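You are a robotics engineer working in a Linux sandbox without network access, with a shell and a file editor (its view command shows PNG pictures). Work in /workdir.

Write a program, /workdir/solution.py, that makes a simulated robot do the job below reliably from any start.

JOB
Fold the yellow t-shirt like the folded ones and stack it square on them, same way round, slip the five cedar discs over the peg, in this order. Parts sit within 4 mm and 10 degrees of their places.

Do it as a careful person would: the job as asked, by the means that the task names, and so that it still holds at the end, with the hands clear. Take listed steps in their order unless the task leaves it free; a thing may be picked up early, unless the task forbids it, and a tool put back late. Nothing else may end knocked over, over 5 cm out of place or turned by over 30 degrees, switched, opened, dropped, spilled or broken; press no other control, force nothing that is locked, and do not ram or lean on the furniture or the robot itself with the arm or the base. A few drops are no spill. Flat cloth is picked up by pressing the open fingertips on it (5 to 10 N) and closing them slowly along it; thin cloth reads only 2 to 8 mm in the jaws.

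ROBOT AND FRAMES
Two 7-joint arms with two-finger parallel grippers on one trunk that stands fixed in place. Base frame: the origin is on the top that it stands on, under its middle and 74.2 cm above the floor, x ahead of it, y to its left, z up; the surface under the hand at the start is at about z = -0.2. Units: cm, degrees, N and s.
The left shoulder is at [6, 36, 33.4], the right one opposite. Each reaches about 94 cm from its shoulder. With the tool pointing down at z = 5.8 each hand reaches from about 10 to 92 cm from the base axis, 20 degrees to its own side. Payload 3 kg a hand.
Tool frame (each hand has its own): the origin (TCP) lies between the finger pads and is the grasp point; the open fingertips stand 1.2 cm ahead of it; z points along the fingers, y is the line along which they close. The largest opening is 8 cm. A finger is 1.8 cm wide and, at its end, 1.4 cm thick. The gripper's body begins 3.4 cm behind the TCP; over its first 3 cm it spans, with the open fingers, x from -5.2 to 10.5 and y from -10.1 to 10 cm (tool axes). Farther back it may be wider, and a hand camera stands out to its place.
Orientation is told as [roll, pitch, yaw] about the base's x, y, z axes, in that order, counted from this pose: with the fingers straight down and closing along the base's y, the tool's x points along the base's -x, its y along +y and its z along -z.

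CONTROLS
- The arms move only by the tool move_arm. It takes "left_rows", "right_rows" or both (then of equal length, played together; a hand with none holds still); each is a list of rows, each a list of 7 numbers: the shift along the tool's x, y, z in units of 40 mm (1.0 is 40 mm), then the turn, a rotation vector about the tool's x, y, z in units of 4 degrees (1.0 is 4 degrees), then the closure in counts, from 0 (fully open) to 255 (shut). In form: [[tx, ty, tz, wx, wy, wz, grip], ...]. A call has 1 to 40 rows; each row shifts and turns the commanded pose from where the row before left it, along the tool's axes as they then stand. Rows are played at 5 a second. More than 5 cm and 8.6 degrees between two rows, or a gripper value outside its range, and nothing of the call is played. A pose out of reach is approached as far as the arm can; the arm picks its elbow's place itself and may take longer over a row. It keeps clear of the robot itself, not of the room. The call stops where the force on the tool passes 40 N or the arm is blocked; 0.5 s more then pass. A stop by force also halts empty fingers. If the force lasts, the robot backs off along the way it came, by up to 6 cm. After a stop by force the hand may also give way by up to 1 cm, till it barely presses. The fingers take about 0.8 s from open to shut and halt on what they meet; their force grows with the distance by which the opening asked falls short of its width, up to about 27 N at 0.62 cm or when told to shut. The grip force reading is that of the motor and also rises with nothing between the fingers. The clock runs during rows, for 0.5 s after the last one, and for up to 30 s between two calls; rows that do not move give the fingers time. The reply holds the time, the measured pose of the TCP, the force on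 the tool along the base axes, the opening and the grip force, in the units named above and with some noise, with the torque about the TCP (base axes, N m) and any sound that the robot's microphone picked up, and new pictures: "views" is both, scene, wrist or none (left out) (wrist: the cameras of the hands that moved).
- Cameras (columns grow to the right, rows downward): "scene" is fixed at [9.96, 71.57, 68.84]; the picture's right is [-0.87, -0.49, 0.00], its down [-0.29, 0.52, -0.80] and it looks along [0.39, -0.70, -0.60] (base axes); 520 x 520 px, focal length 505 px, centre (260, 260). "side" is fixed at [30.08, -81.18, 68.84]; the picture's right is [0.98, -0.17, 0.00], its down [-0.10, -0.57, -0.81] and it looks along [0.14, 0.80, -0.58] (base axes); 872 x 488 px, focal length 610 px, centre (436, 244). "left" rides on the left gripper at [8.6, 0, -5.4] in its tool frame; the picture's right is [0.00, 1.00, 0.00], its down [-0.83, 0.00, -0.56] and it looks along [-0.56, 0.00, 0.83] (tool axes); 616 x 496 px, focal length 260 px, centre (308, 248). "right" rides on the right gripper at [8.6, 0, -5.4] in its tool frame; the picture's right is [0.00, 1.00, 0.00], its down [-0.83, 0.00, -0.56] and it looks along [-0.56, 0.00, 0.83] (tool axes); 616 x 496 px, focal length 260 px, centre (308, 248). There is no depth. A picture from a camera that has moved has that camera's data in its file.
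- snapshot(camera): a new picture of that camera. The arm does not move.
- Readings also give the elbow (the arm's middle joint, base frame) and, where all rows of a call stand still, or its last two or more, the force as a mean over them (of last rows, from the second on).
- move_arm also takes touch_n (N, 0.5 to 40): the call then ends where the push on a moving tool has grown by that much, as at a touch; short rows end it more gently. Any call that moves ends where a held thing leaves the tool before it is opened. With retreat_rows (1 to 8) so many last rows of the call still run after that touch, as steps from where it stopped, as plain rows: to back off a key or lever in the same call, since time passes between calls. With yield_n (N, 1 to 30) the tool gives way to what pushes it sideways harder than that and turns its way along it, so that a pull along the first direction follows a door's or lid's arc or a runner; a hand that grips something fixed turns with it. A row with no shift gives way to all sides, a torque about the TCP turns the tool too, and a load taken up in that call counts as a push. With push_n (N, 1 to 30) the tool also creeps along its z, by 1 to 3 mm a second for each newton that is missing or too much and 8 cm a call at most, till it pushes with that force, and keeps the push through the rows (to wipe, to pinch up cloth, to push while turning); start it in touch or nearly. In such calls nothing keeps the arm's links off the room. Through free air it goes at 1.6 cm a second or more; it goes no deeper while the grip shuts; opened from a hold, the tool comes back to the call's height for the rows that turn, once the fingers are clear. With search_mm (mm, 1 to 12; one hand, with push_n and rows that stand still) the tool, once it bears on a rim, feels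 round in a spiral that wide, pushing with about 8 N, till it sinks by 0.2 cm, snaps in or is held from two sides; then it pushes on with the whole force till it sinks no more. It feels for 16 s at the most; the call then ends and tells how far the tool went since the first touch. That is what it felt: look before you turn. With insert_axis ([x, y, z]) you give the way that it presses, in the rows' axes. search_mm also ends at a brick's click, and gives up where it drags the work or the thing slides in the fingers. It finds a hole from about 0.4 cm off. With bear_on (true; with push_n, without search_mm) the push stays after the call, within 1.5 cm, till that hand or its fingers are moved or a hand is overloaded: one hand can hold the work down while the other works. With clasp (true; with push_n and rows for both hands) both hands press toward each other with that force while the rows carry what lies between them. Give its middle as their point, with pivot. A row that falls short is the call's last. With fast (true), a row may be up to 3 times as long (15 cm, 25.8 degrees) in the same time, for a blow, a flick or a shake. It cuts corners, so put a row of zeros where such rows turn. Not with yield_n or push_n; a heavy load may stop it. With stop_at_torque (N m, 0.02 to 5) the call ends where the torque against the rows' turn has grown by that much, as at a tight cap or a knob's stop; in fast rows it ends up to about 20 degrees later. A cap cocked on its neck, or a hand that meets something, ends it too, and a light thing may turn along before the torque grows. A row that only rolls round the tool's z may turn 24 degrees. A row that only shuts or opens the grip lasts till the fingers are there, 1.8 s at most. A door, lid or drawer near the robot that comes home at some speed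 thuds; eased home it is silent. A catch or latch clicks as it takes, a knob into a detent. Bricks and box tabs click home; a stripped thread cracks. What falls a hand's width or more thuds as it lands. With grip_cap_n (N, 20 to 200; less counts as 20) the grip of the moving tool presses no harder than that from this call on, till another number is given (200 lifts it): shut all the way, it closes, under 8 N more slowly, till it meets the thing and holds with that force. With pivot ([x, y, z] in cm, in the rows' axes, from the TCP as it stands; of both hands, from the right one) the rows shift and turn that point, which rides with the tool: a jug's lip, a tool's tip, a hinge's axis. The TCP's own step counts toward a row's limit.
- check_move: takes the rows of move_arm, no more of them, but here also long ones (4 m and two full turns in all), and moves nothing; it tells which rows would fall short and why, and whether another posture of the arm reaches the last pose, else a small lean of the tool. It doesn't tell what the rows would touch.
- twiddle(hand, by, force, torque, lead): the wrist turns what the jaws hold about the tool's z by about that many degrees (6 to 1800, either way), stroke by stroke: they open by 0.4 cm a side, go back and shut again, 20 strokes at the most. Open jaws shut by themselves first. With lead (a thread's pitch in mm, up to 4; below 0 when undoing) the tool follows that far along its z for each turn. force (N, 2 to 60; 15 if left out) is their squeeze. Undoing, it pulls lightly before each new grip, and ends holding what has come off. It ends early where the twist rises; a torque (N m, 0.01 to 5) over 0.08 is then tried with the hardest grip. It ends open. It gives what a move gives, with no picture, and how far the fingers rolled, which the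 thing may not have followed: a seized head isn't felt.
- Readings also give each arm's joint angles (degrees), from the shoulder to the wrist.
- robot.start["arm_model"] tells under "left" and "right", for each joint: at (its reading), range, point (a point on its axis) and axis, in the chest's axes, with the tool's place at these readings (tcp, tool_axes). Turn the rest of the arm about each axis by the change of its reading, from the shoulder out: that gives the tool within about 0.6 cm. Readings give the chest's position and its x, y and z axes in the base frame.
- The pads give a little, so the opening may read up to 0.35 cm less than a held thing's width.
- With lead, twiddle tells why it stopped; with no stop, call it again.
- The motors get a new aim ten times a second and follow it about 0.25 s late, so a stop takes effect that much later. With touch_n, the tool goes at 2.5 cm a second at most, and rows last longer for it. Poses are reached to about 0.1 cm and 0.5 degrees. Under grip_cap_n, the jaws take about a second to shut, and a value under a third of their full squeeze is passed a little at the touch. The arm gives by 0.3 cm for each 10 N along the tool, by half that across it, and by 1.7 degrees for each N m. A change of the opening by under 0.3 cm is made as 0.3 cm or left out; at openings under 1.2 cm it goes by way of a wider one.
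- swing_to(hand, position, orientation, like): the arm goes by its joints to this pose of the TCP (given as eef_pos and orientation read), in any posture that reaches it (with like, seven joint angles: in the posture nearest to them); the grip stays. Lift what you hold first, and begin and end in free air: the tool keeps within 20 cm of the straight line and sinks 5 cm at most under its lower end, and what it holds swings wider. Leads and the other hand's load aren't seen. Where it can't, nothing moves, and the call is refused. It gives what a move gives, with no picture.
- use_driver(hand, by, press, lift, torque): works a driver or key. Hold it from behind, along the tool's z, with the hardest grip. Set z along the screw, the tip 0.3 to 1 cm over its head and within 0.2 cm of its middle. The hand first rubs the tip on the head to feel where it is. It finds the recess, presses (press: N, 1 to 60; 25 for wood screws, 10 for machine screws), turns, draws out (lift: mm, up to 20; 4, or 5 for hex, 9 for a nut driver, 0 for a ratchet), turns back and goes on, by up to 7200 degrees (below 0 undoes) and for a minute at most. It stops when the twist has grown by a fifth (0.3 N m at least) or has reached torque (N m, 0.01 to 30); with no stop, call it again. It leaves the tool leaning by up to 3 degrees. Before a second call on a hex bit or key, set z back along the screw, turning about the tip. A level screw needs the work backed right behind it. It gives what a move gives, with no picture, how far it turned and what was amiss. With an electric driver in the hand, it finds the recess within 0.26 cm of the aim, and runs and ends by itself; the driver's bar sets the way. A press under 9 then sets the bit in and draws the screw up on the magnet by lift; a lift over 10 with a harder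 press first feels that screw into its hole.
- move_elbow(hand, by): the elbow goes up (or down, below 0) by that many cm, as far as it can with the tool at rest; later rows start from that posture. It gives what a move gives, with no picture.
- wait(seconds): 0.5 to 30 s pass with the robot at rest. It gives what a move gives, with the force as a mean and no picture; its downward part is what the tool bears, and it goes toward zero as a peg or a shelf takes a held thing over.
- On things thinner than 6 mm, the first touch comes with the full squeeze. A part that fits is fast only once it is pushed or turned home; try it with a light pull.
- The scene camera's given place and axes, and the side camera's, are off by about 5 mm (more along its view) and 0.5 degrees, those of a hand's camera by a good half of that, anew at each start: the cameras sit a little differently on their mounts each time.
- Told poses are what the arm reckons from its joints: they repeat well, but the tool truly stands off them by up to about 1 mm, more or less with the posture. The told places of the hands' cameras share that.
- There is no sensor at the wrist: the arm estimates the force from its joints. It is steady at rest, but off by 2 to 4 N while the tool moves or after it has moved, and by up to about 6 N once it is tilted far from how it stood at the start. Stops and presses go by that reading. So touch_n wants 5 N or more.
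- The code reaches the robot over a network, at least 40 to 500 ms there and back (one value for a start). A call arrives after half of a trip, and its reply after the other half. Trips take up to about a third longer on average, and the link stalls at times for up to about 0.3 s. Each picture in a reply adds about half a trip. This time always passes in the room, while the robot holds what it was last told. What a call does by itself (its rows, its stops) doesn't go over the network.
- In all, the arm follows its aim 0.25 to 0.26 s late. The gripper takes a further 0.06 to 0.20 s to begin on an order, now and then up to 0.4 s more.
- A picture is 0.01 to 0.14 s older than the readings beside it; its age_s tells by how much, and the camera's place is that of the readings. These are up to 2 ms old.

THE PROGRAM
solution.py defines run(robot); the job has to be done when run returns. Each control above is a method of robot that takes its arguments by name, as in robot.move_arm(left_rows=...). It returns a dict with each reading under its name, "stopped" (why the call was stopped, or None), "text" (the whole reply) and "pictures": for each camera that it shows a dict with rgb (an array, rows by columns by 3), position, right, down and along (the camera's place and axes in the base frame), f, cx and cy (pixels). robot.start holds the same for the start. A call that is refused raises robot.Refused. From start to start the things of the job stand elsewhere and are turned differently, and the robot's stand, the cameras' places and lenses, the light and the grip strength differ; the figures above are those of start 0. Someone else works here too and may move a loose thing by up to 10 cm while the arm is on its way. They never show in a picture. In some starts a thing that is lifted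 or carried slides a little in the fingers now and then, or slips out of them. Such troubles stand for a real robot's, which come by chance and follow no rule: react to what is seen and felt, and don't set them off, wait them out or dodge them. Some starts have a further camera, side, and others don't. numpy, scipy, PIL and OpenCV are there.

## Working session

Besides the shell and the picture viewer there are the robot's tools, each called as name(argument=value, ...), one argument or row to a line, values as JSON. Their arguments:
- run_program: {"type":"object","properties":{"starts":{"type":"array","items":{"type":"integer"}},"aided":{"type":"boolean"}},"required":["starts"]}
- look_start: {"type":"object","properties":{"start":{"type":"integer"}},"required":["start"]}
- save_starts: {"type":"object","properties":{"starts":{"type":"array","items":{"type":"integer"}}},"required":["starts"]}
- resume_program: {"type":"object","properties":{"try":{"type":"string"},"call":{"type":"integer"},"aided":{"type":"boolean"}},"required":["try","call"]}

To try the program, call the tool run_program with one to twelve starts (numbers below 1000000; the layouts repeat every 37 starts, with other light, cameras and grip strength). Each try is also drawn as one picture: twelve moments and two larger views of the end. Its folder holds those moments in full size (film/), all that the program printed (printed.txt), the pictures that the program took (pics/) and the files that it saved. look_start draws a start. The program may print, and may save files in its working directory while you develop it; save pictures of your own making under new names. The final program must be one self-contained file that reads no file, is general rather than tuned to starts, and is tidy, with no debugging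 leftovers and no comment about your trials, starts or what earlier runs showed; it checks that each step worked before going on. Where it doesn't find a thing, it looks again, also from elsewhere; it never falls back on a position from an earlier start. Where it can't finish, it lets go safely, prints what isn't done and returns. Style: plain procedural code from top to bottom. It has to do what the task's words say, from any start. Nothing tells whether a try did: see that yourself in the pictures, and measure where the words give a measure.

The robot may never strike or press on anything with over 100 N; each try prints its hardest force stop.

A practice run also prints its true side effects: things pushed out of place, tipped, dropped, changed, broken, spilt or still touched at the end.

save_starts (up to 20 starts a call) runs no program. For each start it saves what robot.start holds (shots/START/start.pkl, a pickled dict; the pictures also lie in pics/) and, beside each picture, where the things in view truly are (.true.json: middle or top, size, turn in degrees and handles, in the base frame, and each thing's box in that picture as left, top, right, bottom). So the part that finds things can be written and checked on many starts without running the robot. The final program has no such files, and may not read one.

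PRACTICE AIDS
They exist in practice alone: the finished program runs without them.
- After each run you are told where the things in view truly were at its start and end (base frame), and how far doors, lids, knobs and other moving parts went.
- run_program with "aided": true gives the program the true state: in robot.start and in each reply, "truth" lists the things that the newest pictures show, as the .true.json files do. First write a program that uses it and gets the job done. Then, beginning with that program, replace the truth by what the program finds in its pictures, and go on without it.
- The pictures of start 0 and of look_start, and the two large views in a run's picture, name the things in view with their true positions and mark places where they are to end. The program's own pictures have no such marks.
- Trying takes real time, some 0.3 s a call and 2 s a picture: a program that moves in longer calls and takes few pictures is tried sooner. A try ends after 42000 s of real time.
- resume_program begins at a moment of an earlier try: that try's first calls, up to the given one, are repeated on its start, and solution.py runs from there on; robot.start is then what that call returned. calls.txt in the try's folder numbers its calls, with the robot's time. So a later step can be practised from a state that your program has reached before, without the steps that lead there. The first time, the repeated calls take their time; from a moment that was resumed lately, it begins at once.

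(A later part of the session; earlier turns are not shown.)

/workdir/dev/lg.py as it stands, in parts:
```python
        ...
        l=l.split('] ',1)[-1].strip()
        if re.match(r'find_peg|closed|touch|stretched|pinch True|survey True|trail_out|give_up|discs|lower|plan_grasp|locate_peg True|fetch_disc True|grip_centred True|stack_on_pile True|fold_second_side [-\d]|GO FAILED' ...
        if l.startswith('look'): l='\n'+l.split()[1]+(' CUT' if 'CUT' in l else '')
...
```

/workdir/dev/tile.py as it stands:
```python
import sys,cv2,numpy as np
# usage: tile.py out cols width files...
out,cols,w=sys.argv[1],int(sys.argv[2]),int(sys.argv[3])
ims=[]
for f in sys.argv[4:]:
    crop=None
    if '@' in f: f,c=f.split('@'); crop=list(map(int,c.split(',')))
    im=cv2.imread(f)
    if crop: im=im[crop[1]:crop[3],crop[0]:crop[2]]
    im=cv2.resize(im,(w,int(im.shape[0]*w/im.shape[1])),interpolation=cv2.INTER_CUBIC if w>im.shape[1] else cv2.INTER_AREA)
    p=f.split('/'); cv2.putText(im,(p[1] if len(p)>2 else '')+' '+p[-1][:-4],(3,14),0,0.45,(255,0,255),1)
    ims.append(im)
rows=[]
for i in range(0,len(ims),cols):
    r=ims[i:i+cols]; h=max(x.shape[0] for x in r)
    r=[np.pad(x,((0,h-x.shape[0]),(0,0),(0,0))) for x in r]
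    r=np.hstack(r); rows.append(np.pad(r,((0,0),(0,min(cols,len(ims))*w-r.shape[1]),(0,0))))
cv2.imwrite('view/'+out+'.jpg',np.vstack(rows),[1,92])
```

run_program(
  starts=[407,413,416,420,421,424,431,435,436,439,409,428],
  aided=true,
)

```text
start 407: the program ran to its end; ended at 963 s after 413 calls; force stops 0; side effects: none; picture: runs/040_start407/film.png
truly, at the start (base frame, cm): yellow t-shirt middle [60.0, -36.0, 2.5], its own corners (two of the hem, then the upper outer ends) [[56.8, -37.1, 0.3], [59.3, -37.8, -0.4], [65.7, -44.7, -0.4], [57.5, -26.0, -0.4]], the middle of its top edge [64.4, -34.4, -0.4], 21% lying open; cedar disc middle [30.3, -2.8, 0.9], turned 84.0 degrees; cedar disc middle [28.7, 7.2, 1.1], turned 96.0 degrees; cedar disc middle [28.0, 13.8, 1.1], turned 96.0 degrees; cedar disc middle [27.4, 20.4, 1.1], turned 96.0 degrees; cedar disc middle [22.7, 29.6, 0.8], turned 67.0 degrees; folded green t-shirt middle [55.0, 21.5, 3.4], turned 97.0 degrees; folded blue t-shirt middle [55.0, 22.4, 1.3], turned 94.0 degrees; washing board middle [50.8, 21.6, 4.3], turned 96.0 degrees; orange towel middle [59.0, 49.4, 2.0], its own corners [[58.5, 57.5, 0.0], [49.4, 46.6, 0.9], [68.5, 45.3, -0.2], [55.1, 55.1, 4.8]], 24% lying open; cedar board middle [28.0, 13.8, -0.1], turned 96.0 degrees
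truly, at the end (base frame, cm): yellow t-shirt middle [56.2, 21.7, 5.9], its own corners (two of the hem, then the upper outer ends) [[47.6, 18.4, 5.0], [46.9, 23.6, 4.9], [52.5, 19.8, 6.3], [50.4, 22.6, 7.0]], the middle of its top edge [45.7, 19.2, 4.6], 25% lying open; cedar disc middle [36.5, 20.2, 1.1], turned 165.0 degrees; cedar disc middle [36.4, 20.1, 2.7], turned 161.0 degrees; cedar disc middle [36.4, 20.2, 4.3], turned 132.0 degrees; cedar disc middle [36.4, 20.1, 5.9], turned 167.0 degrees; cedar disc middle [36.5, 20.3, 7.5], turned 137.0 degrees; folded green t-shirt middle [55.0, 21.6, 3.4], turned 97.0 degrees; washing board middle [50.9, 21.7, 4.3], turned 96.0 degrees; folded blue t-shirt middle [55.0, 22.4, 1.3], turned 94.0 degrees; cedar board middle [27.7, 14.8, -0.1], turned 95.0 degrees; orange towel middle [59.0, 49.4, 2.0], its own corners [[58.5, 57.5, 0.0], [49.4, 46.6, 0.9], [68.5, 45.3, -0.2], [55.1, 55.1, 4.8]], 24% lying open

start 413: the program ran to its end; ended at 1368 s after 553 calls; force stops 3, the hardest at 60 N; side effects: none; picture: runs/040_start413/film.png
truly, at the start (base frame, cm): yellow t-shirt middle [35.0, -57.4, 2.7], its own corners (two of the hem, then the upper outer ends) [[31.6, -57.5, 0.4], [33.8, -58.9, -0.3], [37.8, -67.4, -0.3], [35.5, -47.1, -0.2]], the middle of its top edge [39.7, -57.2, -0.2], 22% lying open; cedar disc middle [11.7, -15.9, 1.2], turned 86.0 degrees; cedar disc middle [12.2, -9.3, 1.2], turned 86.0 degrees; cedar disc middle [12.7, -2.7, 1.2], turned 86.0 degrees; cedar disc middle [13.2, 3.9, 1.2], turned 86.0 degrees; cedar disc middle [13.6, 10.5, 1.2], turned 86.0 degrees; folded green t-shirt middle [40.7, 0.0, 3.5], turned 87.0 degrees; folded blue t-shirt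 middle [40.9, 0.8, 1.4], turned 85.0 degrees; washing board middle [36.7, 0.8, 4.4], turned 86.0 degrees; orange towel middle [49.5, 26.8, 2.1], its own corners [[50.4, 34.8, 0.1], [39.6, 25.6, 1.1], [58.1, 21.1, -0.1], [46.5, 33.1, 5.0]], 24% lying open
truly, at the end (base frame, cm): yellow t-shirt middle [40.3, -0.9, 6.1], its own corners (two of the hem, then the upper outer ends) [[30.6, -3.2, 5.2], [31.5, 0.3, 5.5], [36.0, -2.5, 6.6], [36.7, 1.8, 6.5]], the middle of its top edge [29.2, -1.7, 4.4], 25% lying open; cedar disc middle [22.2, 1.8, 7.6], turned -179.0 degrees; cedar disc middle [22.3, 1.8, 1.2], turned -113.0 degrees; cedar disc middle [22.2, 1.9, 4.4], turned -167.0 degrees; cedar disc middle [22.2, 1.8, 2.8], turned 159.0 degrees; cedar disc middle [22.3, 1.9, 6.0], turned -180.0 degrees; folded green t-shirt middle [40.7, 0.0, 3.5], turned 87.0 degrees; washing board middle [36.7, 0.8, 4.4], turned 86.0 degrees; folded blue t-shirt middle [40.9, 0.9, 1.4], turned 84.0 degrees; cedar board middle [12.7, -2.7, 0.0], turned 86.0 degrees; orange towel middle [49.5, 26.8, 2.1], its own corners [[50.4, 34.8, 0.1], [39.6, 25.6, 1.1], [58.1, 21.1, -0.1], [46.5, 33.1, 5.0]], 24% lying open

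start 416: the program ran to its end; ended at 1181 s after 504 calls; force stops 2, the hardest at 50 N; side effects: none; picture: runs/040_start416/film.png
truly, at the start (base frame, cm): yellow t-shirt middle [36.7, -63.5, 2.8], its own corners (two of the hem, then the upper outer ends) [[33.4, -64.3, 0.5], [35.9, -65.2, -0.2], [41.6, -72.7, -0.2], [35.0, -53.3, -0.1]], the middle of its top edge [41.2, -62.2, -0.1], 21% lying open; cedar disc middle [6.8, -15.6, 1.1], turned 154.0 degrees; cedar disc middle [12.0, -9.1, 1.3], turned 40.0 degrees; cedar disc middle [11.4, -2.9, 1.3], turned 85.0 degrees; cedar disc middle [13.8, -15.9, 1.1], turned 76.0 degrees; cedar disc middle [9.3, 12.1, 1.0], turned 129.0 degrees; folded green t-shirt middle [39.0, -2.6, 3.6], turned 85.0 degrees; folded blue t-shirt middle [39.2, -1.7, 1.5], turned 83.0 degrees; washing board middle [35.0, -1.7, 4.5], turned 84.0 degrees; orange towel middle [48.5, 24.0, 2.2], its own corners [[49.7, 31.9, 0.2], [38.6, 23.1, 1.2], [57.0, 18.1, 0.0], [45.8, 30.3, 5.1]], 24% lying open
truly, at the end (base frame, cm): yellow t-shirt middle [38.6, -2.7, 6.3], its own corners (two of the hem, then the upper outer ends) [[28.9, -4.9, 5.0], [32.6, -0.1, 4.8], [33.7, -4.4, 6.9], [33.5, 0.2, 7.8]], the middle of its top edge [27.9, -1.4, 4.7], 24% lying open; cedar disc middle [20.6, -0.2, 7.7], turned -119.0 degrees; cedar disc middle [20.5, -0.2, 2.9], turned 101.0 degrees; cedar disc middle [20.6, -0.3, 4.5], turned -177.0 degrees; cedar disc middle [20.6, -0.2, 1.3], turned -172.0 degrees; cedar disc middle [20.6, -0.2, 6.1], turned -132.0 degrees; folded green t-shirt middle [39.0, -2.6, 3.6], turned 86.0 degrees; washing board middle [35.0, -1.7, 4.5], turned 84.0 degrees; folded blue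 t-shirt middle [39.2, -1.7, 1.5], turned 83.0 degrees; cedar board middle [11.5, -2.9, 0.1], turned 85.0 degrees; orange towel middle [48.5, 24.0, 2.2], its own corners [[49.7, 31.9, 0.2], [38.6, 23.1, 1.2], [57.0, 18.1, 0.0], [45.8, 30.3, 5.1]], 24% lying open

start 420: the program ran to its end; ended at 961 s after 414 calls; force stops 0; side effects: none; picture: runs/040_start420/film.png
truly, at the start (base frame, cm): yellow t-shirt middle [37.9, -43.0, 2.3], its own corners (two of the hem, then the upper outer ends) [[34.5, -43.0, 0.1], [36.7, -44.5, -0.6], [40.5, -53.1, -0.6], [38.7, -32.7, -0.6]], the middle of its top edge [42.6, -42.9, -0.6], 21% lying open; cedar disc middle [14.6, -7.1, 0.7], turned -147.0 degrees; cedar disc middle [10.9, -0.1, 0.9], turned 93.0 degrees; cedar disc middle [7.9, 6.9, 0.9], turned 120.0 degrees; cedar disc middle [10.2, 13.1, 0.9], turned 93.0 degrees; cedar disc middle [7.9, 19.8, 0.9], turned -133.0 degrees; folded green t-shirt middle [37.8, 13.0, 3.2], turned 94.0 degrees; folded blue t-shirt middle [37.8, 13.8, 1.1], turned 92.0 degrees; washing board middle [33.7, 13.3, 4.1], turned 93.0 degrees
truly, at the end (base frame, cm): yellow t-shirt middle [39.7, 13.5, 5.8], its own corners (two of the hem, then the upper outer ends) [[30.7, 9.5, 4.4], [29.8, 14.0, 4.9], [34.0, 8.8, 5.7], [35.1, 16.2, 6.2]], the middle of its top edge [29.1, 13.9, 4.9], 25% lying open; cedar disc middle [19.3, 12.5, 0.9], turned -80.0 degrees; cedar disc middle [19.3, 12.4, 2.5], turned 166.0 degrees; cedar disc middle [19.3, 12.4, 4.1], turned -165.0 degrees; cedar disc middle [19.4, 12.5, 5.7], turned 166.0 degrees; cedar disc middle [19.4, 12.4, 7.3], turned -58.0 degrees; folded green t-shirt middle [37.9, 13.0, 3.2], turned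 94.0 degrees; washing board middle [33.8, 13.3, 4.1], turned 93.0 degrees; folded blue t-shirt middle [38.0, 13.8, 1.1], turned 92.0 degrees; cedar board middle [10.5, 6.5, -0.3], turned 93.0 degrees; orange towel middle [43.1, 40.7, 1.8], its own corners [[43.0, 48.7, -0.2], [33.4, 38.3, 0.7], [52.4, 36.2, -0.4], [39.4, 46.5, 4.6]], 24% lying open

start 421: the program ran to its end; ended at 634 s after 427 calls; force stops 0; side effects: none; picture: runs/040_start421/film.png
truly, at the start (base frame, cm): yellow t-shirt middle [63.8, -30.7, 2.9], its own corners (two of the hem, then the upper outer ends) [[61.8, -33.4, 0.6], [64.3, -32.5, -0.1], [73.5, -34.5, -0.1], [56.0, -23.9, 0.0]], the middle of its top edge [66.5, -26.8, 0.0], 21% lying open; cedar disc middle [15.6, -6.0, 1.4], turned -133.0 degrees; cedar disc middle [12.3, -0.9, 1.4], turned -121.0 degrees; cedar disc middle [11.1, 5.0, 1.4], turned 121.0 degrees; cedar disc middle [7.7, 10.7, 1.4], turned 121.0 degrees; cedar disc middle [3.5, 14.5, 1.4], turned -155.0 degrees; folded green t-shirt middle [32.2, 23.5, 3.7], turned 122.0 degrees; folded blue t-shirt middle [31.9, 24.2, 1.6], turned 119.0 degrees
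truly, at the end (base frame, cm): yellow t-shirt middle [32.5, 28.5, 6.4], its own corners (two of the hem, then the upper outer ends) [[28.4, 22.2, 5.4], [21.3, 27.9, 4.9], [32.0, 21.0, 6.4], [25.6, 28.8, 7.3]], the middle of its top edge [22.4, 24.1, 4.9], 25% lying open; cedar disc middle [15.6, -6.0, 1.4], turned -133.0 degrees; cedar disc middle [12.3, -0.9, 1.4], turned -121.0 degrees; cedar disc middle [11.1, 5.0, 1.4], turned 121.0 degrees; cedar disc middle [7.7, 10.7, 1.4], turned 121.0 degrees; cedar disc middle [3.5, 14.5, 1.4], turned -155.0 degrees; folded green t-shirt middle [33.1, 27.8, 3.7], turned 125.0 degrees; washing board middle [28.5, 21.8, 4.6], turned 121.0 degrees; folded blue t-shirt middle [32.1, 26.3, 1.6], turned 121.0 degrees; cedar board middle [11.1, 5.0, 0.2], turned 121.0 degrees; orange towel middle [24.1, 50.4, 2.3], its own corners [[20.2, 57.5, 0.3], [16.6, 43.8, 1.3], [34.4, 50.7, 0.1], [18.1, 53.9, 5.2]], 24% lying open
Not done: the shirt isn't folded and stacked squarely.
Not done: not all five discs are on the peg.

start 424: the program ran to its end; ended at 1169 s after 532 calls; force stops 0; side effects: none; picture: runs/040_start424/film.png
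truly, at the start (base frame, cm): yellow t-shirt middle [50.1, -37.2, 2.4], its own corners (two of the hem, then the upper outer ends) [[46.7, -37.3, 0.2], [48.9, -38.8, -0.5], [52.7, -47.3, -0.5], [50.8, -26.9, -0.5]], the middle of its top edge [54.8, -37.1, -0.4], 22% lying open; cedar disc middle [30.2, 9.8, 1.0], turned 78.0 degrees; cedar disc middle [31.6, 16.3, 1.0], turned 78.0 degrees; cedar disc middle [33.0, 22.7, 1.0], turned 78.0 degrees; cedar disc middle [34.4, 29.2, 1.0], turned 78.0 degrees; cedar disc middle [35.8, 35.6, 1.0], turned 78.0 degrees; folded green t-shirt middle [61.0, 21.7, 3.3], turned 79.0 degrees; washing board middle [57.1, 23.1, 4.2], turned 78.0 degrees; folded blue t-shirt middle [61.3, 22.5, 1.2], turned 76.0 degrees; cedar board middle [33.0, 22.7, -0.2], turned 78.0 degrees; orange towel middle [73.5, 47.0, 1.9], its own corners [[75.5, 54.8, -0.1], [63.5, 47.3, 0.9], [81.2, 40.2, -0.3], [71.5, 53.7, 4.7]], 24% lying open
truly, at the end (base frame, cm): yellow t-shirt middle [60.9, 22.4, 5.9], its own corners (two of the hem, then the upper outer ends) [[51.3, 21.1, 5.2], [56.0, 24.4, 4.5], [54.4, 18.8, 5.8], [55.2, 27.0, 5.9]], the middle of its top edge [50.3, 24.7, 4.5], 25% lying open; cedar disc middle [42.9, 26.3, 1.0], turned 138.0 degrees; cedar disc middle [42.9, 26.4, 2.6], turned 140.0 degrees; cedar disc middle [42.9, 26.3, 4.2], turned 146.0 degrees; cedar disc middle [42.9, 26.4, 5.8], turned 119.0 degrees; cedar disc middle [42.9, 26.4, 7.4], turned 135.0 degrees; folded green t-shirt middle [61.0, 21.8, 3.3], turned 79.0 degrees; washing board middle [57.1, 23.2, 4.2], turned 77.0 degrees; folded blue t-shirt middle [61.2, 22.6, 1.2], turned 76.0 degrees; cedar board middle [33.0, 22.7, -0.2], turned 78.0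 degrees; orange towel middle [73.5, 47.0, 1.9], its own corners [[75.5, 54.8, -0.1], [63.5, 47.3, 0.9], [81.2, 40.2, -0.3], [71.5, 53.7, 4.7]], 24% lying open

start 431: the program ran to its end; ended at 1217 s after 396 calls; force stops 2, the hardest at 51 N; side effects: none; picture: runs/040_start431/film.png
truly, at the start (base frame, cm): yellow t-shirt middle [39.7, -71.0, 3.0], its own corners (two of the hem, then the upper outer ends) [[36.4, -71.6, 0.8], [38.8, -72.7, 0.1], [44.1, -80.4, 0.1], [38.7, -60.7, 0.2]], the middle of its top edge [44.3, -70.0, 0.2], 22% lying open; cedar disc middle [20.4, -20.0, 1.6], turned 75.0 degrees; cedar disc middle [22.1, -13.6, 1.6], turned 75.0 degrees; cedar disc middle [20.2, -5.6, 1.3], turned 142.0 degrees; cedar disc middle [25.5, -0.8, 1.6], turned 75.0 degrees; cedar disc middle [27.6, 9.2, 1.4], turned 88.0 degrees; folded green t-shirt middle [51.8, -9.5, 3.9], turned 76.0 degrees; folded blue t-shirt middle [52.1, -8.7, 1.8], turned 74.0 degrees; washing board middle [47.9, -7.9, 4.8], turned 75.0 degrees; orange towel middle [65.4, 15.2, 2.5], its own corners [[67.8, 22.9, 0.5], [55.4, 15.9, 1.5], [72.8, 8.0, 0.3], [63.7, 21.9, 5.3]], 24% lying open; cedar board middle [23.8, -7.2, 0.4], turned 75.0 degrees
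truly, at the end (base frame, cm): yellow t-shirt middle [22.7, -25.9, 1.2], its own corners (two of the hem, then the upper outer ends) [[11.1, -24.1, 2.1], [5.3, -12.8, 0.5], [28.2, -7.3, 0.1], [27.8, -49.7, 1.0]], the middle of its top edge [39.1, -29.5, 0.2], 65% lying open; cedar disc middle [20.0, -20.4, 1.6], turned 71.0 degrees; cedar disc middle [21.4, -14.6, 1.6], turned 72.0 degrees; cedar disc middle [20.2, -5.6, 1.3], turned 142.0 degrees; cedar disc middle [25.5, -0.8, 1.6], turned 75.0 degrees; cedar disc middle [27.6, 9.2, 1.3], turned 88.0 degrees; cedar board middle [23.8, -7.2, 0.4], turned 75.0 degrees; folded green t-shirt middle [51.8, -9.5, 3.9], turned 76.0 degrees; washing board middle [47.9, -7.9, 4.8], turned 75.0 degrees; folded blue t-shirt middle [52.1, -8.7, 1.8], turned 74.0 degrees
Not done: the shirt isn't folded and stacked squarely.
Not done: not all five discs are on the peg.

start 435: the program ran to its end; ended at 945 s after 442 calls; force stops 0; side effects: none; picture: runs/040_start435/film.png
truly, at the start (base frame, cm): yellow t-shirt middle [38.6, -65.0, 2.6], its own corners (two of the hem, then the upper outer ends) [[35.2, -65.6, 0.4], [37.7, -66.7, -0.3], [42.9, -74.5, -0.3], [37.5, -54.7, -0.2]], the middle of its top edge [43.2, -64.0, -0.2], 21% lying open; cedar disc middle [13.7, -15.6, 1.2], turned 79.0 degrees; cedar disc middle [15.0, -9.1, 1.2], turned 79.0 degrees; cedar disc middle [16.9, -1.5, 1.2], turned 9.0 degrees; cedar disc middle [20.2, 3.8, 1.2], turned -19.0 degrees; cedar disc middle [18.7, 10.3, 1.2], turned 79.0 degrees; folded green t-shirt middle [44.2, -2.9, 3.5], turned 80.0 degrees; folded blue t-shirt middle [44.5, -2.1, 1.4], turned 78.0 degrees; washing board middle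 [40.3, -1.7, 4.4], turned 79.0 degrees; orange towel middle [56.1, 22.6, 2.1], its own corners [[57.9, 30.5, 0.1], [46.1, 22.7, 1.1], [64.0, 16.0, -0.1], [53.9, 29.2, 4.9]], 24% lying open
truly, at the end (base frame, cm): yellow t-shirt middle [44.5, -3.0, 6.1], its own corners (two of the hem, then the upper outer ends) [[34.6, -0.9, 4.7], [38.0, 2.1, 5.0], [39.9, -4.5, 6.5], [40.7, 1.5, 6.1]], the middle of its top edge [33.2, -1.9, 4.7], 24% lying open; cedar disc middle [25.9, 1.2, 7.6], turned -96.0 degrees; cedar disc middle [25.9, 1.1, 1.2], turned 167.0 degrees; cedar disc middle [25.9, 1.1, 2.8], turned 91.0 degrees; cedar disc middle [26.0, 1.2, 6.0], turned -59.0 degrees; cedar disc middle [26.0, 1.1, 4.4], turned 110.0 degrees; folded green t-shirt middle [44.1, -2.9, 3.5], turned 80.0 degrees; washing board middle [40.2, -1.7, 4.4], turned 79.0 degrees; folded blue t-shirt middle [44.3, -2.1, 1.4], turned 78.0 degrees; cedar board middle [16.2, -2.6, 0.0], turned 79.0 degrees; orange towel middle [56.1, 22.6, 2.1], its own corners [[57.9, 30.5, 0.1], [46.1, 22.7, 1.1], [64.0, 16.0, -0.1], [53.9, 29.2, 4.9]], 24% lying open

start 436: the program ran to its end; ended at 963 s after 405 calls; force stops 0; side effects: none; picture: runs/040_start436/film.png
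truly, at the start (base frame, cm): yellow t-shirt middle [26.1, -35.5, 2.4], its own corners (two of the hem, then the upper outer ends) [[22.8, -34.6, 0.2], [24.5, -36.6, -0.5], [25.8, -45.9, -0.5], [29.7, -25.8, -0.5]], the middle of its top edge [30.6, -36.6, -0.5], 21% lying open; cedar disc middle [21.1, 11.8, 1.0], turned -153.0 degrees; cedar disc middle [28.6, 17.3, 1.0], turned -179.0 degrees; cedar disc middle [27.6, 27.6, 0.7], turned -45.0 degrees; cedar disc middle [35.3, 30.2, 1.0], turned -71.0 degrees; cedar disc middle [37.7, 37.9, 0.8], turned 153.0 degrees; folded green t-shirt middle [55.9, 13.8, 3.3], turned 61.0 degrees; washing board middle [52.6, 16.3, 4.2], turned 60.0 degrees; folded blue t-shirt middle [56.4, 14.5, 1.2], turned 58.0 degrees; cedar board middle [29.6, 23.5, -0.2], turned 60.0 degrees; orange towel middle [75.6, 34.0, 1.8], its own corners [[80.0, 40.8, -0.2], [66.2, 37.3, 0.8], [80.9, 25.1, -0.4], [75.8, 40.9, 4.7]], 24% lying open
truly, at the end (base frame, cm): yellow t-shirt middle [57.1, 14.8, 5.8], its own corners (two of the hem, then the upper outer ends) [[50.0, 17.0, 5.1], [50.7, 23.6, 4.9], [54.4, 17.9, 6.0], [50.9, 17.1, 5.5]], the middle of its top edge [48.8, 21.2, 5.3], 25% lying open; cedar disc middle [40.4, 23.6, 1.0], turned -97.0 degrees; cedar disc middle [40.3, 23.7, 2.6], turned -123.0 degrees; cedar disc middle [40.5, 23.7, 4.2], turned 7.0 degrees; cedar disc middle [40.4, 23.8, 5.8], turned -18.0 degrees; cedar disc middle [40.4, 23.7, 7.4], turned -150.0 degrees; folded green t-shirt middle [56.6, 14.2, 3.3], turned 61.0 degrees; washing board middle [53.0, 16.6, 4.2], turned 60.0 degrees; folded blue t-shirt middle [57.1, 14.8, 1.2], turned 58.0 degrees; cedar board middle [29.8, 23.1, -0.2], turned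 58.0 degrees; orange towel middle [75.6, 34.0, 1.8], its own corners [[80.0, 40.8, -0.2], [66.2, 37.3, 0.8], [80.9, 25.1, -0.4], [75.8, 40.9, 4.7]], 24% lying open

start 439: the program ran to its end; ended at 713 s after 356 calls; force stops 0; side effects: none; picture: runs/040_start439/film.png
truly, at the start (base frame, cm): yellow t-shirt middle [55.3, -56.3, 2.2], its own corners (two of the hem, then the upper outer ends) [[52.4, -58.1, -0.1], [55.0, -58.2, -0.8], [62.7, -63.6, -0.8], [50.6, -47.1, -0.7]], the middle of its top edge [59.2, -53.8, -0.7], 22% lying open; cedar disc middle [25.9, -19.7, 0.5], turned -82.0 degrees; cedar disc middle [29.3, -8.1, 0.7], turned 179.0 degrees; cedar disc middle [28.1, -3.0, 0.7], turned 88.0 degrees; cedar disc middle [25.1, 4.3, 0.6], turned 32.0 degrees; cedar disc middle [27.0, 11.8, 0.7], turned -178.0 degrees; folded green t-shirt middle [55.9, 0.8, 3.0], turned 89.0 degrees; folded blue t-shirt middle [56.0, 1.7, 0.9], turned 86.0 degrees; washing board middle [51.8, 1.5, 3.9], turned 88.0 degrees; cedar board middle [28.1, -3.0, -0.5], turned 88.0 degrees; orange towel middle [63.8, 27.9, 1.6], its own corners [[64.5, 35.9, -0.4], [53.9, 26.4, 0.6], [72.6, 22.5, -0.6], [60.7, 34.1, 4.5]], 24% lying open
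truly, at the end (base frame, cm): yellow t-shirt middle [57.5, 0.7, 5.7], its own corners (two of the hem, then the upper outer ends) [[49.9, 0.3, 4.6], [50.4, 3.9, 4.5], [53.5, -0.5, 6.1], [52.8, 5.9, 5.4]], the middle of its top edge [46.2, 1.8, 4.5], 24% lying open; cedar disc middle [37.4, 2.1, 7.1], turned -2.0 degrees; cedar disc middle [37.3, 2.2, 0.7], turned -104.0 degrees; cedar disc middle [37.3, 2.1, 2.3], turned 165.0 degrees; cedar disc middle [37.4, 2.2, 3.9], turned 102.0 degrees; cedar disc middle [37.4, 2.1, 5.5], turned -99.0 degrees; folded green t-shirt middle [55.8, 0.8, 3.0], turned 89.0 degrees; washing board middle [51.8, 1.5, 3.9], turned 88.0 degrees; folded blue t-shirt middle [56.0, 1.7, 0.9], turned 86.0 degrees; cedar board middle [28.1, -3.0, -0.5], turned 88.0 degrees; orange towel middle [63.8, 27.9, 1.6], its own corners [[64.5, 35.9, -0.4], [53.9, 26.4, 0.6], [72.6, 22.5, -0.6], [60.7, 34.1, 4.5]], 24% lying open

start 409: the program ran to its end; ended at 1507 s after 640 calls; force stops 2, the hardest at 40 N; side effects: none; picture: runs/040_start409/film.png
truly, at the start (base frame, cm): yellow t-shirt middle [53.7, -46.2, 2.9], its own corners (two of the hem, then the upper outer ends) [[50.6, -47.4, 0.7], [53.2, -48.0, 0.0], [59.8, -54.6, 0.0], [50.6, -36.3, 0.0]], the middle of its top edge [58.0, -44.3, 0.1], 21% lying open; cedar disc middle [14.8, -10.4, 1.5], turned -159.0 degrees; cedar disc middle [16.1, -2.0, 1.5], turned 99.0 degrees; cedar disc middle [11.4, 4.9, 1.3], turned -139.0 degrees; cedar disc middle [14.0, 11.0, 1.5], turned 99.0 degrees; cedar disc middle [13.7, 20.1, 1.5], turned -64.0 degrees; folded green t-shirt middle [41.5, 13.7, 3.8], turned 100.0 degrees; folded blue t-shirt middle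 [41.5, 14.6, 1.7], turned 98.0 degrees; washing board middle [37.4, 13.6, 4.7], turned 99.0 degrees
truly, at the end (base frame, cm): yellow t-shirt middle [42.4, 13.3, 6.3], its own corners (two of the hem, then the upper outer ends) [[33.2, 8.2, 5.3], [31.9, 13.7, 5.6], [39.0, 8.3, 6.0], [38.0, 18.4, 6.7]], the middle of its top edge [32.7, 10.0, 5.3], 24% lying open; cedar disc middle [23.1, 11.3, 1.5], turned -82.0 degrees; cedar disc middle [23.2, 11.3, 3.1], turned 175.0 degrees; cedar disc middle [23.2, 11.4, 4.7], turned -89.0 degrees; cedar disc middle [23.2, 11.3, 6.3], turned 176.0 degrees; cedar disc middle [23.1, 11.3, 7.9], turned 11.0 degrees; folded green t-shirt middle [41.5, 13.7, 3.8], turned 100.0 degrees; washing board middle [37.4, 13.6, 4.7], turned 99.0 degrees; cedar board middle [15.1, 4.5, 0.3], turned 99.0 degrees; folded blue t-shirt middle [41.5, 14.6, 1.7], turned 98.0 degrees

start 428: the program ran to its end; ended at 1123 s after 381 calls; force stops 0; side effects: none; picture: runs/040_start428/film.png
truly, at the start (base frame, cm): yellow t-shirt middle [47.9, -42.9, 2.2], its own corners (two of the hem, then the upper outer ends) [[45.6, -45.4, 0.0], [48.2, -44.8, -0.7], [57.0, -47.9, -0.7], [40.9, -35.3, -0.7]], the middle of its top edge [51.0, -39.4, -0.7], 21% lying open; cedar disc middle [14.2, -15.5, 0.5], turned -65.0 degrees; cedar disc middle [20.5, -12.8, 0.6], turned -57.0 degrees; cedar disc middle [14.8, 1.2, 0.8], turned 99.0 degrees; cedar disc middle [13.8, 7.7, 0.8], turned 99.0 degrees; cedar disc middle [10.0, 14.1, 0.8], turned -167.0 degrees; folded green t-shirt middle [41.3, 10.5, 3.1], turned 100.0 degrees; folded blue t-shirt middle [41.2, 11.3, 1.0], turned 98.0 degrees; washing board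 middle [37.1, 10.3, 4.0], turned 99.0 degrees
truly, at the end (base frame, cm): yellow t-shirt middle [46.0, -35.5, -0.2], its own corners (two of the hem, then the upper outer ends) [[62.5, -19.1, 0.1], [41.9, -11.5, -0.7], [45.4, -42.9, 0.1], [62.1, -49.7, -0.3]], the middle of its top edge [37.0, -54.3, -0.6], 74% lying open; cedar disc middle [14.2, -15.5, 0.5], turned -65.0 degrees; cedar disc middle [20.5, -12.8, 0.6], turned -57.0 degrees; cedar disc middle [14.8, 1.2, 0.8], turned 99.0 degrees; cedar disc middle [13.8, 7.7, 0.8], turned 99.0 degrees; cedar disc middle [10.0, 14.1, 0.8], turned -167.0 degrees; orange towel middle [43.7, 38.5, 1.7], its own corners [[42.7, 46.5, -0.3], [34.3, 35.1, 0.6], [53.4, 35.0, -0.5], [39.4, 44.0, 4.5]], 24% lying open; folded green t-shirt middle [41.3, 10.5, 3.1], turned 100.0 degrees; folded blue t-shirt middle [41.2, 11.3, 1.0], turned 98.0 degrees; washing board middle [37.1, 10.3, 4.0], turned 99.0 degrees
Not done: the shirt isn't folded and stacked squarely.
Not done: not all five discs are on the peg.
```

```bash
cd /workdir; python3 - <<'EOF'
s=open('dev/lg.py').read()
s=s.replace("|GO FAILED'","|GO FAILED|slip_over_peg True|FINAL widths|swung|thread_discs True'")
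open('dev/lg.py','w').write(s)
EOF
python3 dev/lg.py 040 | cut -c1-330; python3 dev/tile.py a 6 300 $(for f in runs/040_*/final*.png; do echo $f@0,0,300,340; done)
```

```text
== 407 
o03 e1.23/-1 sleeves+1L c0 (110>96) r-33 
o04 e0.17/0 diagonal-1R c0 (58>104) r-33 
o05 e0.24/-1 edge+1R c9 (154>156) r-36 MISS[(l,4.59,1.4),(r,4.59,1.6)] 
o06 e0.25/-1 edge+1R c8 (154>155) r-37 {l:the robot's body} 
o07 CUT 
o08 e0.96/-1 sleeves+1L c4 (180>110) r-33 
o09 e0.24/0 edge-1R c0 (84>96) r42 
o10 e0.24/1 crease-1R c14 (95>79) r35 
o11 fold c5 (79>79) r-14 
o12 STRIP True [17.6, 45.5] widths [17.0, 16.6, 16.4, 16.0, 16.5] dot [-0.1, 10.2] fold c2 (169>97) r21 arms1.3@4 
o13 FINAL fault 1.6 at [0.1, -0.4] 3.0 size [23.1, 18.8] fill 0.90 3.8 grip_centred False [8.0, 6.45] REF
== 409 
o03 e1.25/0 sleeves+1L c2 (110>104) r-33 
o04 e0.19/0 diagonal-1R c0 (67>125) r-33 
o05 e0.20/-1 edge+1R c3 (173>100) r-41 Rlim1.3@14 
o06 e0.33/1 crease-1R c15 (103>77) r31 
o07 fold c0 (77>77) r-14 
o08 STRIP False [15.4, 44.0] widths [15.0, 15.1, 15.0, 14.9, 14.8] dot [0.6, 10.6] stack_on_pile False 
o09 e1.09/0 sleeves+1L c2 (61>105) r-32 
o10 e0.35/1 edge+1R c0 (86>105) r-41 {l:the other arm} 
o11 e0.92/0 sleeves+1L c2 (71>103) r-33 Lhand1.3@14 
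o12 e0.75/0 sleeves+1L c1 (99>103) r-33 
o13 e1.04/0 {stopped in row 4 (right hand): the force on the to} 
o14 e1.15/0 sleeves+1L c2 (127>104) r-33 Lhand1.2@14 
o15 e0.29/0 edge-1L c5 (52>105) r-40 Llim1.3@2 {stopped in row 6 (right hand): the force on the to} {l:the robot's body} 
o16 e0.32/1 crease+1L c4 (104>102) r35 
o17 fold c2 (102>102) r-14 
o18 STRIP False [16.9, 44.1] widths [15.5, 14.9, 15.1, 14.9, 15.1] dot [0.9, 10.1] stack_on_pile False 
o19 e1.05/0 sleeves+1L c2 (119>98) r-33 
o20 e0.26/-1 diagonal-1L c1 (74>117) r-33 
o21 e0.25/-1 edge-1L c0 (72>109) r-42 
o22 e0.27/1 crease+1L c3 (109>100) r34 
o23 fold c3 (100>100) r-14 
o24 STRIP False [17.1, 43.9] widths [14.9, 15.2, 15.1, 15.2, 15.3] dot [1.3, 9.9] stack_on_pile False 
o25 e1.00/0 sleeves+1L c4 (83>106) r-33 
o26 e0.33/0 edge+1L c0 (124>92) r41 
o27 e0.25/1 crease+1L c4 (94>106) r37 
o28 fold c1 (106>106) r-14 
o29 STRIP True [16.3, 44.6] widths [15.9, 15.9, 15.6, 15.4, 15.8] dot [0.2, 10.3] fold c1 (16>100) r20 
o30 FINAL fault 1.9 at [-0.1, -0.6] 6.0 size [22.3, 17.9] fill 0.89 3.8 fetch_disc False [8.0, 7.97] REF {r:the other arm} SWINGFAIL fetch_disc False [8.0, 7.97]
== 413 
o03 e1.03/0 sleeves+1L c3 (106>106) r-33 {l:the robot's body} 
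o04 e0.30/0 diagonal-1R c1 (60>107) r-33 
o05 e0.21/1 edge-1R c13 (154>89) r36 Rtip0.9@14 
o06 e0.26/1 crease-1R c20 (92>81) r30 
o07 fold c3 (80>80) r-14 
o08 STRIP True [17.1, 44.2] widths [16.3, 16.1, 16.1, 16.2, 15.9] dot [-1.4, 10.3] fold c11 (171>87) r20 Lpole1.3@0 arms0.7@4 REF 
o09 FINAL fault 4.6 at [-0.8, -0.2] -1.5 size [22.0, 18.7] fill 0.88 3.9 
o10 CUT 
o12 e1.24/1 sleeves+1L c2 (89>96) r-33 
o13 e0.57/-1 diagonal-1R c1 (107>85) r-33 
o14 e0.94/0 sleeves+1L c1 (90>89) r-33 
o15 e0.17/0 edge-1R c13 (135>88) r36 Rtip0.9@14 
o16 e0.43/-1 edge-1R c14 (86>89) r37 Rtip0.9@14 {stopped in row 6 (right hand): the force on the to} 
o17 e0.32/1 edge+1R c4 (101>90) r-41 {stopped in row 5 (right hand): the force on the to} 
o18 e0.26/1 crease-1R c16 (88>78) r31 
o19 fold c1 (77>77) r-14 
o20 STRIP True [17.0, 44.3] widths [16.5, 16.4, 16.4, 16.2, 16.2] dot [-0.5, 10.3] fold c13 (169>87) r20 arms0.6@4 REF 
o21 FINAL fault 1.2 at [-1.2, -0.3] 4.5 size [22.6, 18.2] fill 0.87 3.9 {stopped in row 13 (right hand): the force on the t} slip_over_peg False [8.0, 7.98] grip_centred False [8.0, 6.52]
== 416 
o03 e1.16/0 sleeves+1L c3 (86>92) r-32 
o04 e0.25/0 diagonal-1R c3 (60>81) r-33 
o05 e0.57/0 sleeves-1L c2 (57>89) r-33 
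o06 e0.29/0 diagonal-1R c1 (48>81) r-33 
o07 e0.30/0 edge-1R c19 (124>88) r34 Rtip0.9@14 
o08 e0.29/-1 edge-1R c19 (97>88) r34 Rtip0.9@14 
o09 e0.35/1 crease+1R c91 (95>75) r-29 Llim0.4@8 
o10 fold c1 (75>75) r14 
o11 STRIP False [14.8, 44.3] widths [14.6, 14.5, 14.4, 14.4, 14.6] dot [1.0, 10.1] stack_on_pile False 
o12 e1.16/0 sleeves+1L c2 (60>89) r-33 {stopped in row 6 (right hand): the force on the to} {l:the robot's body} 
o13 e0.27/1 diagonal+1R c8 (104>104) r-34 Ltip0.9@14 
o14 e0.28/-1 edge+1R c11 (157>82) r-39 {l:the other arm} 
o15 e0.25/1 crease-1R c25 (86>74) r29 Ltip1.3@14 
o16 fold c2 (73>73) r-14 {stopped in row 10 (right hand): the force on the t} 
o17 STRIP True [15.5, 43.8] widths [15.5, 15.3, 14.9, 15.0, 15.2] dot [-0.9, 10.2] fold c12 (164>84) r20 arms0.8@4 REF {l:the other arm} 
o18 FINAL fault 2.1 at [-1.3, -0.4] -0.5 size [22.6, 17.0] fill 0.89 4.2 grip_centred False [5.58, 6.54] REF {r:the robot's body} fetch_disc False [5.58, 8.0]
== 420 
o03 e1.11/0 sleeves+1L c0 (98>112) r-33 
o04 e0.37/0 diagonal-1R c3 (77>94) r33 
o05 e0.76/0 sleeves+1L c0 (128>112) r-33 
o06 e0.21/0 diagonal-1R c5 (73>112) r-32 
o07 e0.20/1 edge-1L c3 (-25>114) r-42 
o08 e0.30/1 crease+1L c14 (111>94) r34 Ltip0.9@14 Rtip0.9@14 
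o09 fold c2 (94>94) r-14 
o10 STRIP True [17.5, 44.4] widths [16.0, 15.9, 15.6, 15.9, 16.3] dot [1.2, 10.3] fold c2 (4>93) r20 {l:the robot's body} 
o11 FINAL fault 1.3 at [1.1, 0.2] 0.5 size [22.1, 19.1] fill 0.87 3.8 REF {r:the other arm} SWINGFAIL fetch_disc False [7.98, 7.98] REF {r:the other arm} SWINGFAIL fetch_disc False [7.98, 7.98] REF {l:the robot's body} SWINGFAIL fetch_disc False [7.98, 7.98] REF {l:the robot's body} SWINGFAIL fetch_disc False [7.98, 7.98]
== 421 
o03 sleeves+1L c0 (104>104) r-33 
o04 e0.30/0 diagonal+1L c0 (138>145) r-32 {r:the arm is stretched} 
o05 e0.24/0 edge+1L c0 (100>108) r41 
o06 e0.25/-1 edge-1L c5 (113>130) r-38 arms1.3@16 
o07 e0.28/1 crease+1L c53 (136>156) r34 Llim0.5@14 Lhand0.9@14 Ltip0.9@14 Rtip0.9@14 
o08 fold c1 (154>154) r-14 
o09 STRIP True [17.7, 44.5] widths [15.9, 15.9, 15.8, 16.5, 16.1] dot [2.0, 9.7] fold c16 (65>125) r21 REF {l:the robot's body} 
o10 FINAL fault 2.7 at [-1.1, 1.3] -4.0 size [23.1, 19.3] fill 0.86 3.8 
o11 CUT REF {r:the other arm} SWINGFAIL 
o12 REF {r:the other arm} SWINGFAIL REF 
o13 CUT REF {r:the other arm} SWINGFAIL 
o14 REF {r:the other arm} SWINGFAIL 
o15 CUT REF {r:the other arm} SWINGFAIL 
o16 REF {r:the other arm} SWINGFAIL 
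o17 CUT REF {r:the other arm} SWINGFAIL 
o18 REF {r:the other arm} SWINGFAIL 
o19 CUT REF {r:the other arm} SWINGFAIL 
o20 REF {r:the other arm} SWINGFAIL 
o21 CUT REF {r:the other arm} SWINGFAIL 
o22 REF {r:the other arm} SWINGFAIL 
o23 CUT REF {r:the other arm} SWINGFAIL 
o24 REF {r:the other arm} SWINGFAIL 
o25 CUT REF {r:the other arm} SWINGFAIL 
o26 REF {r:the other arm} SWINGFAIL 
o27 CUT REF {r:the other arm} SWINGFAIL 
o28 REF {r:the other arm} SWINGFAIL REF 
o29 CUT REF {r:the other arm} SWINGFAIL 
o30 REF {r:the other arm} SWINGFAIL 
o31 CUT REF {r:the other arm} SWINGFAIL 
o32 REF {r:the other arm} SWINGFAIL REF 
o33 CUT REF {r:the other arm} SWINGFAIL 
o34 REF {r:the other arm} SWINGFAIL 
o35 CUT REF {r:the other arm} SWINGFAIL 
o36 REF {r:the other arm} SWINGFAIL 
o37 CUT REF {r:the other arm} SWINGFAIL 
o38 REF {r:the other arm} SWINGFAIL 
o39 CUT REF {r:the other arm} SWINGFAIL 
o40 REF {r:the other arm} SWINGFAIL
== 424 
o03 e1.25/-1 sleeves+1L c0 (87>120) r-33 
o04 CUT 
o05 e0.25/0 diagonal+1L c0 (143>111) r-33 
o06 e0.22/-1 edge-1L c0 (67>120) r-42 
o07 e0.33/1 crease-1L c0 (124>102) r-36 {stopped in row 4 (left hand): the held thing left } 
o08 e1.07/0 sleeves+1L c0 (131>122) r-33 
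o09 e1.38/0 sleeves+1L c0 (135>122) r-33 {stopped in row 11 (left hand): the held thing left} 
o10 e1.32/0 
o11 CUT 
o12 e1.49/0 sleeves+1L c0 (152>126) r-33 
o13 CUT 
o14 e0.37/0 edge-1L c1 (87>129) r-40 
o15 e0.41/1 crease+1L c1 (121>122) r35 
o16 fold c0 (122>122) r-14 
o17 STRIP True [18.3, 45.2] widths [15.5, 15.4, 15.2, 16.2, 15.8] dot [1.7, 9.5] fold c0 (33>79) r20 {l:the other arm} MISS[(l,6.95,7.0),(r,6.95,4.8)] stack_on_pile False 
o18 e0.97/1 sleeves+1L c0 (106>120) r-33 
o19 e0.32/-1 diagonal-1L c0 (117>105) r-33 
o20 e0.30/-1 edge+1L c0 (59>114) r40 
o21 CUT 
o22 e0.29/1 crease-1L c1 (116>102) r-36 
o23 fold c0 (104>104) r14 
o24 STRIP True [17.3, 44.5] widths [17.1, 16.2, 15.9, 15.5, 15.3] dot [0.5, 10.5] fold c0 (13>79) r20 
o25 FINAL fault 1.5 at [-1.1, 0.5] 3.0 size [22.7, 17.9] fill 0.88 3.9 {stopped in row 4 (right hand): the held thing left} fetch_disc False [7.99, 5.58] REF
== 428 
o03 sleeves+1L c1 (119>109) r-33 
o04 e0.26/0 diagonal-1R c0 (66>120) r-33 
o05 e0.25/-1 edge+1R c1 (169>97) r-41 
o06 e0.45/1 crease-1R c28 (96>75) r30 Rlim1.0@10 
o07 fold c1 (75>75) r-14 
o08 STRIP False [17.3, 45.1] widths [17.0, 16.6, 16.1, 15.6, 15.1] dot [0.8, 11.0] stack_on_pile False 
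o09 e0.94/1 sleeves+1L c5 (78>105) r-33 Ltip0.9@14 
o10 e0.31/1 crease-1R c54 (101>75) r30 Rlim0.6@10 
o11 fold_second_side None 
o12 e0.31/1 edge+1R c6 (69>106) r-41 
o13 e0.39/1 crease-1R c47 (112>75) r31 Rlim0.6@10 MISS[(l,5.82,1.5),(r,5.77,1.5)] 
o14 e0.32/1 crease-1R c53 (110>74) r31 Llim1.3@16 Rlim0.7@10 
o15 fold_second_side None 
o16 e0.36/-1 edge+1R c1 (69>107) r-41 
o17 e0.42/1 crease-1R c21 (114>75) r31 Rlim1.3@10 MISS[(l,5.8,1.5),(r,5.77,1.6)] 
o18 e0.38/1 crease-1R c60 (112>91) r36 Ltip0.9@14 MISS[(l,5.77,1.5),(r,5.82,1.5)] 
o19 e0.42/1 crease-1R c23 (111>74) r30 Rlim0.9@10 MISS[(l,5.81,1.5),(r,5.75,1.6)] 
o20 e0.46/1 crease-1R c19 (109>75) r30 Rlim1.2@10 
o21 fold_second_side None 
o22 e0.40/1 edge+1R c0 (73>108) r-41 
o23 e0.42/1 crease-1R c31 (115>74) r30 Rlim1.3@10 MISS[(l,5.75,1.5),(r,5.77,1.6)] 
o24 e0.39/1 crease-1R c18 (113>75) r30 Rlim1.2@10 MISS[(l,5.78,1.5),(r,5.83,1.5)] 
o25 e0.41/1 crease-1R c19 (111>75) r30 Rlim1.1@10 MISS[(l,5.81,1.5),(r,5.81,1.6)] 
o26 e0.40/1 crease-1R c21 (111>74) r30 Rlim1.1@10 
o27 fold_second_side None 
o28 e0.44/1 crease+1R c28 (78>81) r-30 Rlim0.9@14 Rreach1.2@1 
o29 fold_second_side None
== 431 
o03 sleeves+1L c1 (97>96) r-32 {l:the robot's body} 
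o04 e0.55/1 diagonal+1R c5 (42>94) r-33 
o05 e0.27/0 edge-1R c15 (138>83) r35 
o06 e0.22/-1 edge-1R c16 (88>81) r36 
o07 e0.30/1 crease-1R c72 (84>74) r29 
o08 fold c2 (74>74) r-14 
o09 STRIP False [24.3, 45.0] widths [15.9, 15.9, 15.6, 23.5, 19.0] dot [3.7, 10.1] stack_on_pile False 
o10 e0.50/0 sleeves+1L c6 (90>99) r-33 Ltip0.9@14 {l:the other arm} 
o11 e0.28/0 diagonal+1R c20 (98>101) r-35 Lhand1.2@12 Ltip0.9@14 
o12 e0.21/1 edge-1R c19 (150>76) r34 
o13 e0.27/1 crease-1R c67 (75>74) r29 
o14 fold c4 (74>74) r-14 {stopped in row 7 (right hand): the force on the to} 
o15 STRIP True [17.8, 44.7] widths [16.7, 16.5, 15.8, 15.8, 16.1] dot [-0.9, 10.1] fold c14 (163>76) r21 arms0.5@4 REF {l:the other arm} SWINGFAIL stack_on_pile False REF 
o16 e0.94/1 sleeves+1L c6 (91>100) r-33 Ltip0.9@14 {l:the other arm} 
o17 e0.27/0 edge-1R c17 (75>76) r36 {stopped in row 1 (right hand): the force on the to} 
o18 e0.32/0 edge-1R c16 (77>76) r35 
o19 e0.24/1 crease+1R c61 (80>78) r-35 Llim0.7@8 Rreach0.6@16 
o20 fold c4 (77>77) r14 
o21 STRIP True [16.2, 45.2] widths [15.9, 15.3, 15.2, 15.2, 15.2] dot [-0.2, 10.1] fold c48 (168>76) r21 Lpole1.0@0 arms0.0@4 REF {l:the other arm} SWINGFAIL stack_on_pile False REF 
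o22 e1.06/0 sleeves+1L c2 (96>93) r-33 {l:the robot's body} {l:the other arm} 
o23 e0.26/0 edge-1L c74 (98>135) r-31 Ltip0.9@14 REF {l:the robot's body} 
o24 CUT 
o25 e0.51/0 edge+1R c15 (150>84) r-39 Rlim1.1@16 Ltip0.9@14 REF {l:the robot's body} SWINGFAIL 
o26 CUT 
o27 e0.55/-1 edge+1R c10 (154>89) r-41 Ltip0.9@14 REF {l:the robot's body} SWINGFAIL 
o28 CUT 
o29 e0.51/0 edge+1R c13 (149>83) r-40 Ltip0.9@14 REF {l:the robot's body} SWINGFAIL 
o30 CUT 
o31 e0.55/-1 edge+1R c9 (154>86) r-41 Ltip0.9@14 REF {l:the robot's body} SWINGFAIL 
o32 CUT 
o33 e0.51/0 edge+1R c12 (149>82) r-40 Ltip0.9@14 REF {l:the robot's body} SWINGFAIL
== 435 
o03 e1.19/1 sleeves+1L c2 (86>88) r-33 
o04 e0.28/0 sleeves-1R c3 (81>88) r-33 
o05 e0.28/0 diagonal-1R c2 (56>94) r-32 
o06 e0.25/-1 edge+1R c5 (148>82) r-41 
o07 e0.38/1 crease-1R c20 (81>79) r33 
o08 fold c3 (78>78) r-14 
o09 STRIP True [17.6, 45.1] widths [16.4, 16.1, 15.6, 15.9, 16.1] dot [-1.2, 10.2] fold c14 (168>80) r20 arms0.5@4 REF 
o10 FINAL fault 1.6 at [-0.8, -0.0] 1.0 size [22.4, 17.3] fill 0.90 3.9 {the right tool went since the first touch: [0.02, } slip_over_peg False [8.0, 7.96] {the right tool went since the first touch: [-0.01,} {the right tool went since the first touch: [0.1, -} slip_over_peg False [8.0, 8.0] {the right tool went since the first
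== 436 
o03 sleeves+1L c6 (116>130) r-32 Rtip1.1@14 {l:the robot's body} REF 
o04 e0.25/0 sleeves+1L c5 (112>130) r-33 {the left forearm leant on something, up to 5 N'] [} {l:the robot's body} 
o05 e1.15/0 {r:the robot's body} MISS[(r,4.58,5.5)] 
o06 e1.12/0 sleeves+1L c107 (116>126) r-27 Lpole0.5@2 Rlim0.2@4 Rreach0.8@3 Rself0.3@1 arms1.0@16 Ltip1.2@2 Rtip0.9@14 {l:the robot's body} MISS[(l,3.33,6.5),(r,3.26,6.8)] 
o07 e1.17/0 sleeves+1L c107 (116>126) r-27 Lpole0.5@2 Rlim0.2@4 Rreach0.8@3 Rself0.3@1 arms1.0@16 Ltip1.2@2 Rtip0.9@14 {l:the robot's body} MISS[(l,3.3,6.4),(r,3.26,5.8)] 
o08 e1.08/0 
o09 e0.88/0 sleeves+1L c12 (166>128) r-33 Rtip0.9@14 {l:the robot's body} 
o10 e0.28/1 edge+1L c19 (76>118) r38 Ltip0.9@14 Rtip1.2@14 
o11 e0.25/1 crease+1L c34 (116>150) r31 Ltip0.3@2 MISS[(l,5.73,2.1),(r,5.76,1.6)] 
o12 e0.35/1 crease+1L c36 (117>118) r34 Lhand1.2@14 Ltip0.4@2 Rtip0.9@14 
o13 fold c1 (120>120) r-14 
o14 STRIP True [17.1, 44.3] widths [16.6, 17.0, 16.7, 16.2, 16.6] dot [-0.3, 10.9] fold c1 (30>59) r21 
o15 FINAL fault 1.9 at [-0.5, 0.7] -3.5 size [22.5, 18.7] fill 0.89 4.3
== 439 
o03 e1.33/1 sleeves+1L c5 (104>95) r-33 Ltip0.9@14 
o04 e0.22/0 diagonal-1R c3 (68>113) r-32 
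o05 CUT 
o06 e0.22/-1 edge+1R c5 (165>101) r-40 
o07 e0.30/1 crease-1R c19 (106>88) r36 
o08 fold c3 (87>87) r-14 Lhand1.1@2 
o09 STRIP True [17.3, 45.3] widths [16.2, 15.8, 15.8, 15.6, 15.4] dot [-0.3, 10.1] fold c12 (178>88) r21 arms0.7@4 
o10 FINAL fault 1.6 at [0.4, 0.0] -0.5 size [23.1, 17.7] fill 0.89 4.1 grip_centred False [7.96, 6.44]
```

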